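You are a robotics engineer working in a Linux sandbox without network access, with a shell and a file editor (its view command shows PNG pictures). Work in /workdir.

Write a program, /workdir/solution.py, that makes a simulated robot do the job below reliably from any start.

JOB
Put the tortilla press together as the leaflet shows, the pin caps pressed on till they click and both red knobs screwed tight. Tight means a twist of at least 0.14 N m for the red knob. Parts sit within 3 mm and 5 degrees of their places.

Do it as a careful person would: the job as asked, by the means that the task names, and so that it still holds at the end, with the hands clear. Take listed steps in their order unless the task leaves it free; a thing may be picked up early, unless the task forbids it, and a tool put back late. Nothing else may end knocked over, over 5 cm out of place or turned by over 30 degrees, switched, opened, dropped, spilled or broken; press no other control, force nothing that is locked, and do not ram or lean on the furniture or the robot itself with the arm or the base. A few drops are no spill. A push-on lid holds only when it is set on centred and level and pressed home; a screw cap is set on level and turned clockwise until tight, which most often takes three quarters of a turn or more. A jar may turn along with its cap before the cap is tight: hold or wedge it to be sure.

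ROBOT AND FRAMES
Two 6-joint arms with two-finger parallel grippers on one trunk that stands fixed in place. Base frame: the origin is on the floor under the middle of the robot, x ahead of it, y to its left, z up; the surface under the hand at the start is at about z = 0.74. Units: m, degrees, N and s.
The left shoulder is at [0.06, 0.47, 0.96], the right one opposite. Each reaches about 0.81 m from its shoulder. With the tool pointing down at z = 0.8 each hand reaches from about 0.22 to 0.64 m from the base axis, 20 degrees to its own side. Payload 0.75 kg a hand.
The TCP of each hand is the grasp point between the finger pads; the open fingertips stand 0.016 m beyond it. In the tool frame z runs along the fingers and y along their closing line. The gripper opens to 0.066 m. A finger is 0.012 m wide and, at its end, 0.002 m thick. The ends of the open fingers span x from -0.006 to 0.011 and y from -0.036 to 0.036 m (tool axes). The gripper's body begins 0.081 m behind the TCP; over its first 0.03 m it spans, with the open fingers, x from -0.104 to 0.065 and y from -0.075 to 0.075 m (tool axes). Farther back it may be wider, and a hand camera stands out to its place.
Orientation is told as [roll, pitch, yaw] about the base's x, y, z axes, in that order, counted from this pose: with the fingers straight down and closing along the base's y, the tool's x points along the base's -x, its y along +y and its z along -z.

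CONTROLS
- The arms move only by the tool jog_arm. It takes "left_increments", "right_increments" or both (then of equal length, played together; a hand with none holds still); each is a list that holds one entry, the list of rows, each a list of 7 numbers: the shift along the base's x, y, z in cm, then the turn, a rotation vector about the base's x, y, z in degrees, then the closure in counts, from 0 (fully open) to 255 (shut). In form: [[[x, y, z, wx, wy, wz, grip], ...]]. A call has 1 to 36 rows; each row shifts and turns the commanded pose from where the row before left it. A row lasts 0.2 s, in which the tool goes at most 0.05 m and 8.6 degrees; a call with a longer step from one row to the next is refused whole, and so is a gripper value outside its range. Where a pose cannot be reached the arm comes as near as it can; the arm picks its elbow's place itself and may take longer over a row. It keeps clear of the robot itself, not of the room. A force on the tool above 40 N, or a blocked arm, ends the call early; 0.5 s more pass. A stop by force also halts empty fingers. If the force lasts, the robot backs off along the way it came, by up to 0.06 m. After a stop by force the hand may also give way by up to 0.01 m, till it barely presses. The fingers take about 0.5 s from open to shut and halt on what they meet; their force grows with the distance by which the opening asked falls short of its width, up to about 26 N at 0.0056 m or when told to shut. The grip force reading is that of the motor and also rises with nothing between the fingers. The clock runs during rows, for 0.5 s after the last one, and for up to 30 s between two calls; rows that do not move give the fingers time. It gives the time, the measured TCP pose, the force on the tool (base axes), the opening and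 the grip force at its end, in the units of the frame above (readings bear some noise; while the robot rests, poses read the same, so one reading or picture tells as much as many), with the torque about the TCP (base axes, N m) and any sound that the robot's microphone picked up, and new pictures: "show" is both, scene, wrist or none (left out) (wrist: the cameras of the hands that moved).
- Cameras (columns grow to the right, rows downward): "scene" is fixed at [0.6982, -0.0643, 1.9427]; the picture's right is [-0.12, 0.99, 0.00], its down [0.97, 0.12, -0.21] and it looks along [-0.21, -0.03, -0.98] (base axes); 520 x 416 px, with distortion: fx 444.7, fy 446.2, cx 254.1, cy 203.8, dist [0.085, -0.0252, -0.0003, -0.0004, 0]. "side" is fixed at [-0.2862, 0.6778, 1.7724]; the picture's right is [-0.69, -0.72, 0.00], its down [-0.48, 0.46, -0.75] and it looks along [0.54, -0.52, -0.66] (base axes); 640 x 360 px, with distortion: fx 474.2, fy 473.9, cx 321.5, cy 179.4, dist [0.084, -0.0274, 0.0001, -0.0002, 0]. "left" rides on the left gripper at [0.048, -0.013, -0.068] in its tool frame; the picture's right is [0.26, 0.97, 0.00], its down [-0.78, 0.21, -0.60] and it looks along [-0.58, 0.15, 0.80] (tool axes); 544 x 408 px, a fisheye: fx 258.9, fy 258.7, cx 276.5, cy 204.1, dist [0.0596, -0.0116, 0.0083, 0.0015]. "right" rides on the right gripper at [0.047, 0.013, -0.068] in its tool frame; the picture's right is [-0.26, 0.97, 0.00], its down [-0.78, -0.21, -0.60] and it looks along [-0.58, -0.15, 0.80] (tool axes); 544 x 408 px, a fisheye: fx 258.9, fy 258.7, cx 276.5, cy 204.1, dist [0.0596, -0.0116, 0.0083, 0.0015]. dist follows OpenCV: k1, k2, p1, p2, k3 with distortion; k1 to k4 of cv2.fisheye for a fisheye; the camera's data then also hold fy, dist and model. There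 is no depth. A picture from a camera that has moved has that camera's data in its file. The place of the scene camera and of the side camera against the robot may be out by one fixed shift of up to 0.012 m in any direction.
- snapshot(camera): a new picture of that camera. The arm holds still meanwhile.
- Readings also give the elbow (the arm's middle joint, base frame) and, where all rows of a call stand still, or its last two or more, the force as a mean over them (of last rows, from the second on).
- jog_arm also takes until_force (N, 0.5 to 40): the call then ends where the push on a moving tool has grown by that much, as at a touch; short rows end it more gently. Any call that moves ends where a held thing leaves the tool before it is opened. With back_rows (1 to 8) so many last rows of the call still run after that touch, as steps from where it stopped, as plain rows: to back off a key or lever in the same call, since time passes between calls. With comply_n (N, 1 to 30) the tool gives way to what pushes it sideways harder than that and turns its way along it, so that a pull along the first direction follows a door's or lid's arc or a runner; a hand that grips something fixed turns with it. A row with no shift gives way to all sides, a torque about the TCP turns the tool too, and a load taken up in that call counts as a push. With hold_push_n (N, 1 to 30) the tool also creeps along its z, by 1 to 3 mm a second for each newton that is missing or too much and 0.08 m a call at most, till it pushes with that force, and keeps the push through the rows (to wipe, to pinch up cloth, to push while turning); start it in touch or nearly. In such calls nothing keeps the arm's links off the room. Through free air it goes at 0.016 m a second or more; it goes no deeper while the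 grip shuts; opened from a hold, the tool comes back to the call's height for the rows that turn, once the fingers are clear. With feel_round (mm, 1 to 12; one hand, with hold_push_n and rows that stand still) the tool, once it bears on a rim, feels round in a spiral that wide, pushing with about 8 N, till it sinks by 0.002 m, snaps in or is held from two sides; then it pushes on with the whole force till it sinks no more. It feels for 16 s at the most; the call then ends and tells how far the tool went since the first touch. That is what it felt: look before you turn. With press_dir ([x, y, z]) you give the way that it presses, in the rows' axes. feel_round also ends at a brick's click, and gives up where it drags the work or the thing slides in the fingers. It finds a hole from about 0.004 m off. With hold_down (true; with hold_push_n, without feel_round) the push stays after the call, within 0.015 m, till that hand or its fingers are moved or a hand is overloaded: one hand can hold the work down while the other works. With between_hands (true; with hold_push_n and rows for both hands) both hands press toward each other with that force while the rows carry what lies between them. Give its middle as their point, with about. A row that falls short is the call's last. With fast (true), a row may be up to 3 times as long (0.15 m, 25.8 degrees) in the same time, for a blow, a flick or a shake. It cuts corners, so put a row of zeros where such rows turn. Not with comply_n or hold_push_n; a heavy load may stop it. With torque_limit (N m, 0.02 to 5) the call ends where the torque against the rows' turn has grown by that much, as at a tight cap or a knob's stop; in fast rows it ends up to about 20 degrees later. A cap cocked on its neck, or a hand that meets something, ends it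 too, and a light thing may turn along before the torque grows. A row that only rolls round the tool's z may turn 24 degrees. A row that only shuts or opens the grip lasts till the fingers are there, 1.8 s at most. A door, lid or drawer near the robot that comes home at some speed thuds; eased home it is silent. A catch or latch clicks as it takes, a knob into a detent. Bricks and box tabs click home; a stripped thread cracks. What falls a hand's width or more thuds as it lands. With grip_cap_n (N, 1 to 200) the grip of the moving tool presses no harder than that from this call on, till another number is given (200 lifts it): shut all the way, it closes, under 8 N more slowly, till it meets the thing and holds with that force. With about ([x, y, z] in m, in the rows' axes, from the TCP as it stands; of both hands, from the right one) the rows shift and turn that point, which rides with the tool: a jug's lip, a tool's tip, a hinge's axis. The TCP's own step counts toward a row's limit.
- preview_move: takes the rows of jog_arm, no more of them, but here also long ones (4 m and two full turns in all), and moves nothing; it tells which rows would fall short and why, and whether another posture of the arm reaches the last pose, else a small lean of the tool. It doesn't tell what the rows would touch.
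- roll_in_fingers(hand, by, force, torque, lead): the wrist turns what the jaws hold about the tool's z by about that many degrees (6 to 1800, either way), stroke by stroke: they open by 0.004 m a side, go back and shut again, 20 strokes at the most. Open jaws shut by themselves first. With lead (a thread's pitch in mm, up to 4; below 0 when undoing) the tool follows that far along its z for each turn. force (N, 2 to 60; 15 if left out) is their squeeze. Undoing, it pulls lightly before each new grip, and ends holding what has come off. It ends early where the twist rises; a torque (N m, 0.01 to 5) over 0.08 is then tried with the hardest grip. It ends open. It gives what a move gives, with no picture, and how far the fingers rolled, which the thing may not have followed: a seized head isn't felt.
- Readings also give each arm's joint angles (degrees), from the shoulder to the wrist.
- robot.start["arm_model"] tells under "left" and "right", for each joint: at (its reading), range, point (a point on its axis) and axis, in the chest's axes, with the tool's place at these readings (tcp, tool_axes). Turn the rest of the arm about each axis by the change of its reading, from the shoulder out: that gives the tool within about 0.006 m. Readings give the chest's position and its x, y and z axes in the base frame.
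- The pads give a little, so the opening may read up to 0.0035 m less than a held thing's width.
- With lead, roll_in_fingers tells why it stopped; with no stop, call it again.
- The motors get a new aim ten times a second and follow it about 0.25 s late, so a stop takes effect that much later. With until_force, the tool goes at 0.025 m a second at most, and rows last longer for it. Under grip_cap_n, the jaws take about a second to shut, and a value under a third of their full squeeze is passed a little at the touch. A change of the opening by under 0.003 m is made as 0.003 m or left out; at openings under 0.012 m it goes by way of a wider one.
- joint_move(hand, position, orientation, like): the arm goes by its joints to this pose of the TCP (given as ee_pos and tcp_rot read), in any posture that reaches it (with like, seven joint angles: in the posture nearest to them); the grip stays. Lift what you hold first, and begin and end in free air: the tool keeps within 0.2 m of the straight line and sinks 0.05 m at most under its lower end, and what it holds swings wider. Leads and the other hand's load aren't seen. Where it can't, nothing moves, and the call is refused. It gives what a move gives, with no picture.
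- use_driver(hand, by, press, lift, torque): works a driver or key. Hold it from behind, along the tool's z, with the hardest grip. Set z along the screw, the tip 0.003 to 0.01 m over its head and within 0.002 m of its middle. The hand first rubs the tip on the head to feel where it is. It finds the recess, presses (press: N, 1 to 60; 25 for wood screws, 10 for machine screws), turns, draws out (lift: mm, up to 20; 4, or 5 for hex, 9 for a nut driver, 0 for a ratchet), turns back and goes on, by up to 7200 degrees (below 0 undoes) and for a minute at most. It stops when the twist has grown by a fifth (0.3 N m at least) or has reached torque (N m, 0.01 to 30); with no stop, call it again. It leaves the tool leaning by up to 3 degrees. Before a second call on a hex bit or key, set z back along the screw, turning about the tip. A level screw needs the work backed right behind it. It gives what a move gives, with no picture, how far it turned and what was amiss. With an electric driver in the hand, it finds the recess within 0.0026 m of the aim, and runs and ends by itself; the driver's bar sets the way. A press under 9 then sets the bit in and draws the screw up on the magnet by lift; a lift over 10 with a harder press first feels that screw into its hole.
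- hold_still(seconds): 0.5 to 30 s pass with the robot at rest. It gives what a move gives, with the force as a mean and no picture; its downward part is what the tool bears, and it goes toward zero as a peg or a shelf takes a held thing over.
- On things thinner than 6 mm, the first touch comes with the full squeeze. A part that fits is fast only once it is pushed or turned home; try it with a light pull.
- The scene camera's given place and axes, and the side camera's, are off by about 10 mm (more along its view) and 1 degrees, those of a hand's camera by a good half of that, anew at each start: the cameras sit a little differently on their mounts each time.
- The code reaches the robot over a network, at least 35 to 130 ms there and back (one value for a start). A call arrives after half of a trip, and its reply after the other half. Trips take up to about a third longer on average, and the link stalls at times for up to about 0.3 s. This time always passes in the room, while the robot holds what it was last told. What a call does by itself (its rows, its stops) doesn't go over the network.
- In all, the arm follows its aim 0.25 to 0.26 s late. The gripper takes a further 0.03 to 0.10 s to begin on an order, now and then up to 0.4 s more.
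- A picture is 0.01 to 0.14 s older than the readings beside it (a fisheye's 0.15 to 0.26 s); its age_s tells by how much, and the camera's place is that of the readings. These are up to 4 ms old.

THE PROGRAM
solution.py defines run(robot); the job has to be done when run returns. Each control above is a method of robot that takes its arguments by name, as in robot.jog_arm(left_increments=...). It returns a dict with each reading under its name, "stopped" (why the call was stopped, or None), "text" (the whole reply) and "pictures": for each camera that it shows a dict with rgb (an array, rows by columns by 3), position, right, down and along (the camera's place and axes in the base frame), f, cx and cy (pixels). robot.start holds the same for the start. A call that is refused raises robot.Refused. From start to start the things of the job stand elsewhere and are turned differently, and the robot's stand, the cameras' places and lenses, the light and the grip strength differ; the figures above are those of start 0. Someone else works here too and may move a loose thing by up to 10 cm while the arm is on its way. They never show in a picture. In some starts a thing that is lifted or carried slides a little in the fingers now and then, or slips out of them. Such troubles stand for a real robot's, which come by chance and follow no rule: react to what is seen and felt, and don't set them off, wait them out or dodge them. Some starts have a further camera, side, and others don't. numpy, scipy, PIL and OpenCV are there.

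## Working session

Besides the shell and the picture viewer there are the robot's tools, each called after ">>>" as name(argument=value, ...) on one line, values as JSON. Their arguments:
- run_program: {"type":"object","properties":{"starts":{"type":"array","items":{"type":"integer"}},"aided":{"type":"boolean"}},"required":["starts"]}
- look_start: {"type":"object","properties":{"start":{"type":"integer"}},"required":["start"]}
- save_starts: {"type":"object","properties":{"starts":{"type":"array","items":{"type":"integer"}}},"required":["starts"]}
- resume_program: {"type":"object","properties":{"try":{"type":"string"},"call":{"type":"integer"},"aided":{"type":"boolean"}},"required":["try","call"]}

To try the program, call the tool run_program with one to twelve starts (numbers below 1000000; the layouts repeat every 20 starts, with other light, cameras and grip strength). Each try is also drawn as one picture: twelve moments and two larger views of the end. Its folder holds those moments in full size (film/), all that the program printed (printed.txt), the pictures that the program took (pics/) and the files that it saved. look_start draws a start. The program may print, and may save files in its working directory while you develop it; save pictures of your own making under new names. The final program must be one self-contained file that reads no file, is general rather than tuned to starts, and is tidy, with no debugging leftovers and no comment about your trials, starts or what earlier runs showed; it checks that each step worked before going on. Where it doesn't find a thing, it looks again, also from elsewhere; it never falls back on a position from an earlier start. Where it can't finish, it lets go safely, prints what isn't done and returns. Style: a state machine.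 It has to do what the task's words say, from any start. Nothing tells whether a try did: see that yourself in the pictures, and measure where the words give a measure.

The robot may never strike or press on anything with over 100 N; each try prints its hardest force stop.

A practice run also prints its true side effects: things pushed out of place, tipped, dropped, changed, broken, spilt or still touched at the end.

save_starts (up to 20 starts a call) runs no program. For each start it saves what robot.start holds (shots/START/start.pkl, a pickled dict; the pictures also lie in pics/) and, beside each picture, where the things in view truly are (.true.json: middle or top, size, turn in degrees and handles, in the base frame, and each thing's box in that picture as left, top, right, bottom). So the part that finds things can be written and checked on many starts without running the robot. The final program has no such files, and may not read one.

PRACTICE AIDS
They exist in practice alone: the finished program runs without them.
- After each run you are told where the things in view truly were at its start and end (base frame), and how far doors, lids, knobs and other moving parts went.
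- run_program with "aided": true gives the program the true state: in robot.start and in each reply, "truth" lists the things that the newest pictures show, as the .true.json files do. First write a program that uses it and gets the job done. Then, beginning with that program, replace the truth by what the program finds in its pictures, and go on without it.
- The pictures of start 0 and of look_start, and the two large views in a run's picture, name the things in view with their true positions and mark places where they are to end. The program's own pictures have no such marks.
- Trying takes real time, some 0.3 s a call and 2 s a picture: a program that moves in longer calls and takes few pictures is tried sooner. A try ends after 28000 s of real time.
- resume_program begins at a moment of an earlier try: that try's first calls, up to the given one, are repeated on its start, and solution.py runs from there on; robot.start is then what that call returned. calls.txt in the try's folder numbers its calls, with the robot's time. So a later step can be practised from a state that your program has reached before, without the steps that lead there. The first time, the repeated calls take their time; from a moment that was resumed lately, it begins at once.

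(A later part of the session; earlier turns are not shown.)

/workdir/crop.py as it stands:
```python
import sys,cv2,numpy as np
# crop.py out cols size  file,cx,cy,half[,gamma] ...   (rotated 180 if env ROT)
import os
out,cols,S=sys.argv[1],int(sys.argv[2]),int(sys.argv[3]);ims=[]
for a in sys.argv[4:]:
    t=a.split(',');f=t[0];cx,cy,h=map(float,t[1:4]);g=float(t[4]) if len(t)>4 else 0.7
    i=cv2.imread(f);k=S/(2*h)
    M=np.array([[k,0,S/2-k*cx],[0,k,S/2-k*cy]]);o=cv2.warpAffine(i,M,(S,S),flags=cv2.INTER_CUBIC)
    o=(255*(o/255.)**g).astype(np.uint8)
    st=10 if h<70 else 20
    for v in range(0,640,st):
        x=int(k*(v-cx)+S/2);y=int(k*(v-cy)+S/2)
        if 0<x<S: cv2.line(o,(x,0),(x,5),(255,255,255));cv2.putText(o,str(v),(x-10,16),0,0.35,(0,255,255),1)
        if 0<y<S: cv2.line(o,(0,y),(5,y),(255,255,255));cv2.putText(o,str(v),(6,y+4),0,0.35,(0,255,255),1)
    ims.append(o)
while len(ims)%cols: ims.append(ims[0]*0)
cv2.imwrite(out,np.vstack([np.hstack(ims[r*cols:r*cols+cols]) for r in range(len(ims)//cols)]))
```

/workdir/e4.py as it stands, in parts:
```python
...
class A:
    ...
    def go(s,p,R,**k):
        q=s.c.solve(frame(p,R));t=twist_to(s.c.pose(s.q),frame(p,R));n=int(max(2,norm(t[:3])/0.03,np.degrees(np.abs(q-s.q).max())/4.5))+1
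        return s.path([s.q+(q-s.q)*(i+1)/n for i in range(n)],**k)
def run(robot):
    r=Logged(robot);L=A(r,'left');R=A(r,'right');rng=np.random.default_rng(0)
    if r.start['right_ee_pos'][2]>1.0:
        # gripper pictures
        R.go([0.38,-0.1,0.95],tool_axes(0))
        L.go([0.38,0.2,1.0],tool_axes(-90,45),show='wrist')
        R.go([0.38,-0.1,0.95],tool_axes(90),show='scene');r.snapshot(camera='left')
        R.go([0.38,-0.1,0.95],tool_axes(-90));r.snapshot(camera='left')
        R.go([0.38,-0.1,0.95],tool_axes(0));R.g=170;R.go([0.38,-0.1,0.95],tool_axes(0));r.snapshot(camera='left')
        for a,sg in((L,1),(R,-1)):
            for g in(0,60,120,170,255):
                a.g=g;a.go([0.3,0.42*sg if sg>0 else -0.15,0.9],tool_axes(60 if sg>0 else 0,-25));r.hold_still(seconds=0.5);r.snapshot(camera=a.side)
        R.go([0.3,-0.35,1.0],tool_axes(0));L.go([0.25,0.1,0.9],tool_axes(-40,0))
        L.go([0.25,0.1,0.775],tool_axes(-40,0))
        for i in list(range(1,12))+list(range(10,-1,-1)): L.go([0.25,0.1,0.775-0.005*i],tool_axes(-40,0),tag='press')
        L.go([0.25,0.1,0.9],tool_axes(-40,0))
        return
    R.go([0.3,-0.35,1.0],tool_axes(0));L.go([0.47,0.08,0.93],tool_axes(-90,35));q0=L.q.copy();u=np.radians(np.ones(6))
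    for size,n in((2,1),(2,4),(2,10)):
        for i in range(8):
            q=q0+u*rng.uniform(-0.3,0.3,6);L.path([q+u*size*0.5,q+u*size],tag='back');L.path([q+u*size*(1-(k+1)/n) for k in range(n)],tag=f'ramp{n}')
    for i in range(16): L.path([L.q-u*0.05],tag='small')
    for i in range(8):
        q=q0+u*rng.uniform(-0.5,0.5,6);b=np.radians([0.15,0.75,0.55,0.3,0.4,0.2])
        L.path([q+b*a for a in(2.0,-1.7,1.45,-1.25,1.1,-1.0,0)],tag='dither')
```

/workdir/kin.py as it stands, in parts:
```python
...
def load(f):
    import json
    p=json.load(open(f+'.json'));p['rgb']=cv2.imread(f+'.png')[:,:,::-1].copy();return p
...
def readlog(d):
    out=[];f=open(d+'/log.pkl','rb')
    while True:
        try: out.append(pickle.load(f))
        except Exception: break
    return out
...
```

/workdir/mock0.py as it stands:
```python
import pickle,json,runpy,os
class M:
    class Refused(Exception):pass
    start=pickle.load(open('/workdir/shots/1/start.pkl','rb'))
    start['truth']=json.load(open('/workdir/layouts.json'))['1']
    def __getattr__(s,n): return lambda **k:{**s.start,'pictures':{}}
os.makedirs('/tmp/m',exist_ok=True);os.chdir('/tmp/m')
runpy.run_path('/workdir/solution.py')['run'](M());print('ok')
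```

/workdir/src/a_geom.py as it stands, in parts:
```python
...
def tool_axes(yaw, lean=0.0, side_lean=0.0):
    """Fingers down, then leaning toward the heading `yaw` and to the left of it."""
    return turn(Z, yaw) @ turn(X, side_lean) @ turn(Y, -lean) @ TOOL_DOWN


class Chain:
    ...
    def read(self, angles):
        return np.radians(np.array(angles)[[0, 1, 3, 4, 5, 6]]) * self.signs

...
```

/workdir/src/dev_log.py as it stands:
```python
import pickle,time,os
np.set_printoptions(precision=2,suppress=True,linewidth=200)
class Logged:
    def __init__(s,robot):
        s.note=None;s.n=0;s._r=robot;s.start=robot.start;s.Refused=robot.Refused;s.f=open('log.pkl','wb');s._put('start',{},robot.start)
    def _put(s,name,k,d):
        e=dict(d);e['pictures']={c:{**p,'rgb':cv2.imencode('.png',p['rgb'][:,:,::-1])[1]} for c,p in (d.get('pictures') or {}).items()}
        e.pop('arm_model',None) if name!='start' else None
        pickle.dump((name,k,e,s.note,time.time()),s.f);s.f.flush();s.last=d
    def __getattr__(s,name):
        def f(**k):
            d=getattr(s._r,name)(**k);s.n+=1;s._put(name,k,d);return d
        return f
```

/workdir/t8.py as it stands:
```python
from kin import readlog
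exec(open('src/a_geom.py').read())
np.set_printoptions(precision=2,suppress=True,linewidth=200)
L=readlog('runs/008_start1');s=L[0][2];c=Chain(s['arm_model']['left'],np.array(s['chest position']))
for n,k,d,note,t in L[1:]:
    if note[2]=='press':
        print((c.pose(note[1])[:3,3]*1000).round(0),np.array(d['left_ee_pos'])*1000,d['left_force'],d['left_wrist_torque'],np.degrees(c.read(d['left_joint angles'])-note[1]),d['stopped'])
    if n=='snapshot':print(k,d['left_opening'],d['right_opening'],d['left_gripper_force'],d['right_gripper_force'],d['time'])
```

View /workdir/v/a.png

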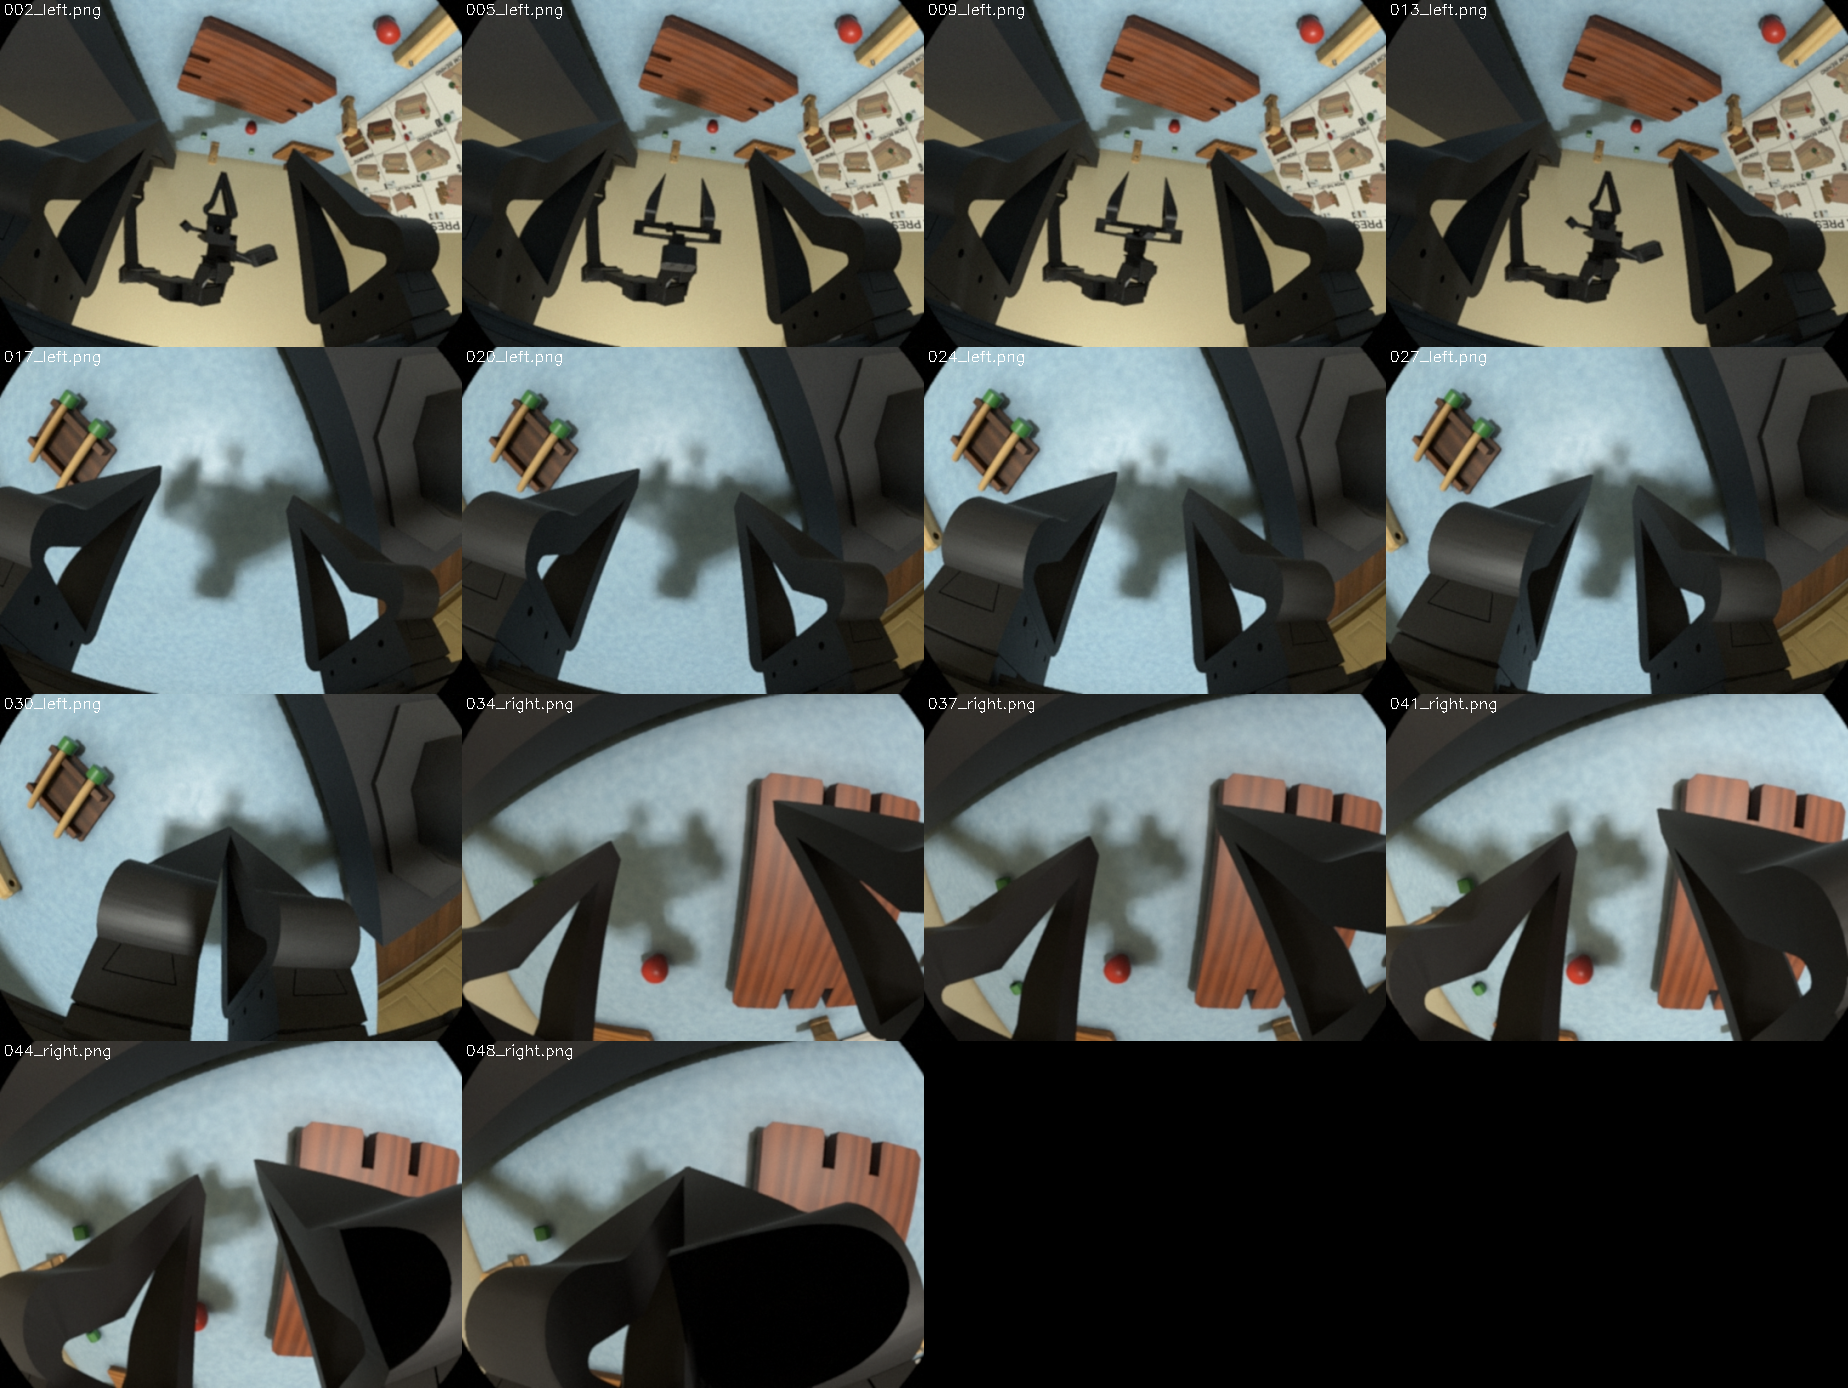

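```bash
cd /workdir; sed -i "s/if n=='snapshot':print(k,/if n=='hold_still':print(/" t8.py; python3 t8.py; P=runs/008_start1/pics; python3 crop.py 2>/dev/null; python3 crop.py v/a.png 4 480 $P/002_left.png,262,270,85,0.5 $P/005_left.png,262,270,85,0.5 $P/009_left.png,262,270,85,0.5 $P/013_left.png,262,270,85,0.5; python3 -c "
from kin import *
L=readlog('runs/008_start1')
for n,k,d,note,t in L:
  if n=='snapshot': print({a:(b if a!='pictures' else {c:list(p) for c,p in b.items()}) for a,b in d.items()});break
print([k for k in L[3][2]])
"
```

```text
0.066 0.0219 0.1 0.0 37.0
0.05 0.0219 0.0 0.2 39.4
0.035 0.0219 0.0 0.0 41.9
0.0219 0.0219 0.1 0.1 44.4
0.0 0.0219 25.6 0.0 46.9
0.0 0.066 25.8 0.0 49.3
0.0 0.05 25.6 0.1 52.0
0.0 0.035 25.7 0.0 54.5
0.0 0.0219 25.7 0.0 56.9
0.0 0.0 26.1 26.1 59.4
[250. 100. 770.] [249.5 101.7 776.1] [-0.1, -0.3, 1.9] [0.13, 0.05, -0.02] [ 0.42 -1.41  1.02 -1.   -0.31  1.12] None
[250. 100. 765.] [249.3 102.1 770.2] [0.2, -0.1, 2.3] [0.11, 0.08, -0.01] [ 0.42 -1.28  1.1  -1.   -0.31  1.12] None
[250. 100. 760.] [249.3 101.9 765.8] [0.6, 0.0, 1.9] [0.13, 0.02, -0.01] [ 0.42 -1.37  1.09 -1.   -0.32  1.12] None
[250. 100. 755.] [249.3 101.9 760.7] [0.2, -0.9, 2.2] [0.11, 0.07, 0.0] [ 0.42 -1.36  1.1  -1.   -0.34  1.12] None
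[250. 100. 750.] [249.5 102.4 757.7] [-1.2, 3.8, 10.7] [0.21, 0.11, 0.02] [ 0.42 -1.66  1.12 -1.   -0.06  1.12] None
[250. 100. 745.] [249.6 102.3 757.6] [-3.1, 7.1, 23.5] [0.44, 0.28, -0.01] [ 0.42 -2.37  1.16 -1.    0.51  1.12] None
[250. 100. 740.] [249.7 102.3 757.6] [-6.2, 13.2, 36.4] [0.58, 0.38, -0.02] [ 0.42 -3.08  1.32 -1.1   1.07  1.22] None
[250. 100. 735.] [249.4 102.  757.6] [-6.6, 12.6, 26.9] [0.4, 0.34, -0.03] [ 0.02 -3.81  1.39 -0.2   1.62  2.22] stopped in row 3 (left hand): the force on the tool passed its limit at 47 N (the readings are from after the stop); the commanded pose is now the measured one
[250. 100. 730.] [249.6 102.3 757.8] [-1.6, 3.6, 10.0] [0.26, 0.12, -0.1] [ 0.42 -4.53  1.48 -1.1   2.36  1.52] None
[250. 100. 725.] [249.7 102.2 757.7] [-5.1, 11.2, 24.0] [0.42, 0.22, -0.05] [ 0.42 -5.27  1.58 -1.1   2.99  1.62] None
[250. 100. 720.] [249.6 102.3 757.8] [-0.3, 0.9, 4.9] [-0.01, 0.0, -0.05] [ 0.42 -6.01  1.7  -1.1   3.61  1.62] stopped in row 3 (left hand): the force on the tool passed its limit at 41 N (the readings are from after the stop); the commanded pose is now the measured one
[250. 100. 725.] [249.3 102.6 758. ] [1.6, -2.1, -3.0] [-0.12, -0.06, -0.03] [ 0.42 -5.37  1.58 -1.1   3.29  1.62] None
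[250. 100. 730.] [248.5 104.3 760.1] [2.1, -1.9, -3.9] [-0.11, -0.1, 0.0] [ 0.42 -4.83  1.48 -1.1   3.36  1.62] None
[250. 100. 735.] [248.7 104.2 764.8] [0.7, -2.7, -2.6] [-0.13, -0.07, -0.02] [ 0.42 -4.81  1.39 -1.1   3.42  1.62] None
[250. 100. 740.] [248.6 104.4 769.6] [0.5, -1.8, -3.3] [-0.13, -0.04, 0.01] [ 0.42 -4.78  1.32 -1.1   3.37  1.62] None
[250. 100. 745.] [248.2 104.6 775.8] [1.1, -2.4, -3.9] [-0.09, -0.07, 0.01] [ 0.42 -4.87  1.26 -1.1   3.61  1.62] None
[250. 100. 750.] [247.9 105.2 780.7] [0.3, -0.4, -3.2] [-0.1, -0.09, 0.0] [ 0.42 -4.86  1.22 -1.1   3.84  1.62] None
[250. 100. 755.] [247.6 105.5 784.5] [-0.4, -0.1, -3.7] [-0.14, -0.07, -0.05] [ 0.42 -4.66  1.1  -1.1   3.86  1.62] None
[250. 100. 760.] [247.9 105.2 789.6] [-0.7, -0.4, -3.7] [-0.13, -0.03, 0.04] [ 0.42 -4.57  0.89 -1.1   4.08  1.62] None
[250. 100. 765.] [248.2 104.8 795.3] [0.5, -0.6, -3.7] [-0.16, -0.05, 0.03] [ 0.42 -4.58  0.8  -1.1   3.99  1.52] None
[250. 100. 770.] [247.6 105.5 799.9] [0.4, -0.4, -3.5] [-0.13, -0.02, 0.01] [ 0.42 -4.61  0.82 -1.1   4.09  1.52] None
[250. 100. 775.] [247.8 105.1 805.4] [0.3, -0.4, -4.1] [-0.12, -0.08, 0.03] [ 0.42 -4.54  0.66 -1.1   4.28  1.52] None
{'stopped': None, 'text': 'taken', 'taken': '', 'pictures': {'left': ['position', 'right', 'down', 'along', 'f', 'cx', 'cy', 'fy', 'dist', 'model', 'age_s', 'rgb']}}
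['stopped', 'text', 'time', 'left_ee_pos', 'left_tcp_rot', 'left_force', 'left_wrist_torque', 'left_opening', 'left_gripper_force', 'left_joint angles', 'left_elbow', 'right_ee_pos', 'right_tcp_rot', 'right_force', 'right_wrist_torque', 'right_opening', 'right_gripper_force', 'right_joint angles', 'right_elbow', "right joints allow a turn about the tool's z of", 'chest position', 'chest axes', 'pictures']
```

View /workdir/v/a.png

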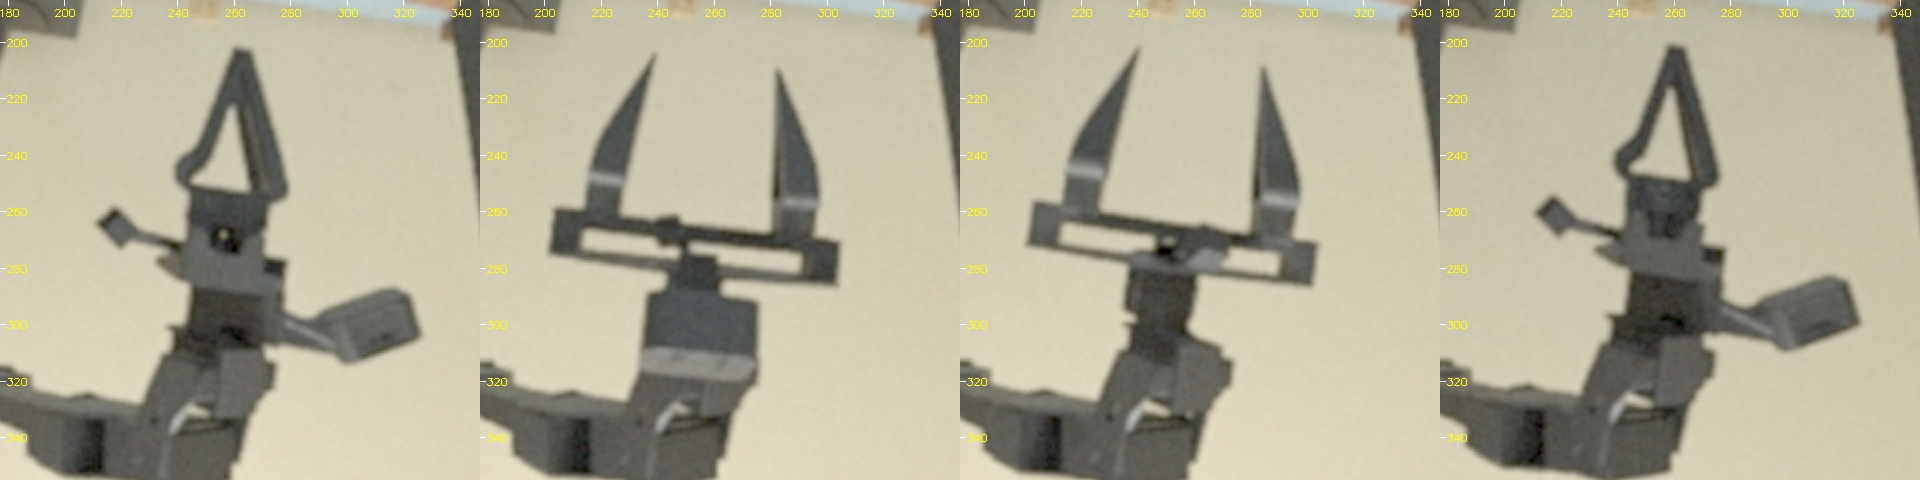

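```bash
cd /workdir
python3 - <<'E'
s=open('/workdir/e4.py').read()
s=s[:s.index('def run(robot)')]+'''def run(robot):
    r=Logged(robot);L=A(r,'left');R=A(r,'right')
    R.go([0.3,-0.35,1.0],tool_axes(0));L.g=255
    L.go([0.335,0.11,0.9],tool_axes(-90,10));L.go([0.335,0.11,0.772],tool_axes(-90,10))
    for i in range(1,9):
        d=L.go([0.335,0.11-0.02*i,0.772],tool_axes(-90,10),show='scene')
        print(d['left_ee_pos'],d['left_force'],[(t['centre'],t['yaw']) for t in d['truth'] if t['name']=='press base'])
    L.go([0.335,-0.03,0.9],tool_axes(-90,10))
'''
open('/workdir/e5.py','w').write(s)
E
cat src/a_geom.py src/dev_log.py e5.py > solution.py; python3 mock0.py | tail -1
```

```text
ok
```

>>> run_program(starts=[1], aided=true)

```text
start 1: the program ran to its end; ended at 20 s after 12 calls; force stops 0; side effects: none; picture: runs/009_start1/film.png
truly, at the start (base frame, m): press base middle [0.409, -0.05, 0.756], turned 161.0 degrees; short upright middle [0.337, -0.466, 0.781], turned -8.0 degrees; tall upright middle [0.74, 0.231, 0.795], turned -20.0 degrees; short upright middle [0.612, -0.059, 0.781], turned -88.0 degrees; tall upright middle [0.685, 0.313, 0.795], turned -166.0 degrees; pressing plate middle [0.648, -0.443, 0.763], turned -98.0 degrees; press lever middle [0.619, 0.235, 0.759], turned -90.0 degrees; hinge pin middle [0.432, 0.328, 0.761], turned -68.0 degrees; hinge pin middle [0.453, 0.276, 0.761], turned -68.0 degrees; red knob middle [0.437, -0.257, 0.758], turned 159.0 degrees; red knob middle [0.559, 0.139, 0.758], turned -27.0 degrees; pin cap middle [0.3, -0.387, 0.751], turned -100.0 degrees; pin cap middle [0.473, -0.473, 0.751], turned -88.0 degrees; pin rest middle [0.444, 0.303, 0.751], turned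 -68.0 degrees
truly, at the end (base frame, m): press base middle [0.442, -0.138, 0.756], turned -177.0 degrees; short upright middle [0.337, -0.466, 0.781], turned -8.0 degrees; tall upright middle [0.74, 0.231, 0.795], turned -20.0 degrees; short upright middle [0.612, -0.059, 0.781], turned -88.0 degrees; tall upright middle [0.685, 0.313, 0.795], turned -166.0 degrees; pressing plate middle [0.648, -0.443, 0.763], turned -98.0 degrees; press lever middle [0.619, 0.235, 0.759], turned -90.0 degrees; hinge pin middle [0.432, 0.328, 0.761], turned -68.0 degrees; hinge pin middle [0.453, 0.276, 0.761], turned -68.0 degrees; red knob middle [0.437, -0.257, 0.758], turned 159.0 degrees; red knob middle [0.559, 0.139, 0.758], turned -27.0 degrees; pin cap middle [0.3, -0.387, 0.751], turned -100.0 degrees; pin cap middle [0.473, -0.473, 0.751], turned -88.0 degrees; pin rest middle [0.444, 0.303, 0.751], turned -68.0 degrees; leaflet middle [0.782, -0.028, 0.873], turned -91.0 degrees
[0.3321, 0.0945, 0.7746] [-2.7, 4.3, 1.3] [([0.409, -0.05, 0.756], 161.0)]
[0.3336, 0.0799, 0.7748] [-4.5, 8.2, 2.7] [([0.411, -0.054, 0.756], 161.0)]
[0.3366, 0.0587, 0.7743] [-4.1, 9.1, 6.2] [([0.417, -0.069, 0.756], 164.0)]
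[0.3374, 0.0399, 0.7749] [-4.3, 10.5, 6.0] [([0.421, -0.083, 0.756], 168.0)]
[0.3379, 0.019, 0.7743] [-3.7, 6.8, 3.2] [([0.426, -0.097, 0.756], 171.0)]
[0.3364, -0.0011, 0.7741] [-5.6, 11.6, 6.4] [([0.431, -0.111, 0.756], 175.0)]
[0.3365, -0.0217, 0.7742] [-5.6, 12.3, 6.2] [([0.436, -0.125, 0.756], 179.0)]
[0.3369, -0.0417, 0.7747] [-5.0, 11.3, 6.1] [([0.442, -0.138, 0.756], -177.0)]
```

```bash
cd /workdir
python3 - <<'E'
import json,pickle,numpy as np
L=json.load(open('/workdir/layouts.json'))
print({t['foot_top_z'][0] for l in L.values() for t in l})
for s in (0,1,7):
    d=pickle.load(open(f'/workdir/shots/{s}/start.pkl','rb'));print(d['chest position'],d['chest axes'],d['arm_model']['left']['point'][1],d['arm_model']['left']['range'])
E
P=runs/004_start20/pics; ls $P/*.png | xargs -n1 basename | tr '\n' ' '; cat t7.py | head -20
```

```text
{0.74, 0.75}
[0.0, 0.0, 0.96] [[1.0, 0.0004, 0.0], [-0.0004, 1.0, 0.0], [0.0, 0.0, 1.0]] [0.06, 0.47, 0.0] [[-175.0, 175.0], [-104.0, 70.0], [0.0, 0.0], [2.0, 178.0], [-175.0, 175.0], [-105.0, 126.0], [-175.0, 175.0]]
[0.0, 0.0, 0.9601] [[1.0, 0.0, 0.0], [0.0, 1.0, 0.0], [0.0, 0.0, 1.0]] [0.06, 0.47, 0.0] [[-175.0, 175.0], [-104.0, 70.0], [0.0, 0.0], [2.0, 178.0], [-175.0, 175.0], [-105.0, 126.0], [-175.0, 175.0]]
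[-0.0, 0.0, 0.96] [[1.0, 0.0, 0.0], [0.0, 1.0, 0.0], [0.0, 0.0, 1.0]] [0.06, 0.47, 0.0] [[-175.0, 175.0], [-104.0, 70.0], [0.0, 0.0], [2.0, 178.0], [-175.0, 175.0], [-105.0, 126.0], [-175.0, 175.0]]
000_left.png 000_right.png 000_scene.png 000_side.png 005_right.png 012_right.png 018_right.png 024_right.png 030_right.png 036_right.png 042_right.png 048_right.png 054_right.png 060_right.png 066_right.png 072_right.png 079_left.png 085_left.png 091_left.png 097_left.png 103_left.png 109_left.png 115_left.png 121_left.png 126_left.png from vis0 import *
R=pickle.load(open('/tmp/parts.pkl','rb'))
def face(f,o,ax,half,S=380):
    T=f['T'];cam=T[:3,:3].T@(np.array(f['pic']['position'])-T[:3,3]);o=np.array(o,float)
    if ax=='y': o[1]=abs(o[1])*np.sign(cam[1]);ex,ey=np.array([1,0,0]),np.array([0,0,-1])
    elif ax=='Y': ex,ey=np.array([1,0,0]),np.array([0,0,-1])
    else: ex,ey=np.array([1,0,0]),np.array([0,-1,0])
    res=2*half/S;im=rect(f['pic'],T[:3,:3]@o/1000+T[:3,3],T[:3,:3]@ex,T[:3,:3]@ey,S,S,res/1000)
    im=(255*(im[:,:,::-1]/255.)**0.65).astype(np.uint8).copy();st=5 if half<25 else 10
    for v in range(-200,200,st):
        x=int((v-o@ex)/res+S/2);y=int((-v-o@ey)/res+S/2)
        if 0<x<S: im[::6,x]=255;cv2.putText(im,str(v),(x-8,12),0,0.35,(255,0,0),1)
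        if 0<y<S: im[y,::6]=255;cv2.putText(im,str(v),(0,y+4),0,0.35,(255,0,0),1)
    return im
I=[face(R['s'][0],(0,10,64),'y',20),face(R['t'][1],(0,10,92),'y',20),face(R['l'][2],(-126,15,13),'y',20),face(R['l'][2],(126,15,13),'y',20),face(R['l'][1],(126,0,26),'Y',20),
face(R['l'][1],(126,0,26),'z',20),face(R['p'][2],(88,15,30),'y',22),face(R['p'][4],(88,15,30),'y',22),face(R['p'][2],(-88,15,30),'y',24),face(R['p'][2],(-80,-60,14),'z',30)]
cv2.imwrite('v/a.png',np.vstack([np.hstack(I[:5]),np.hstack(I[5:])]))
```

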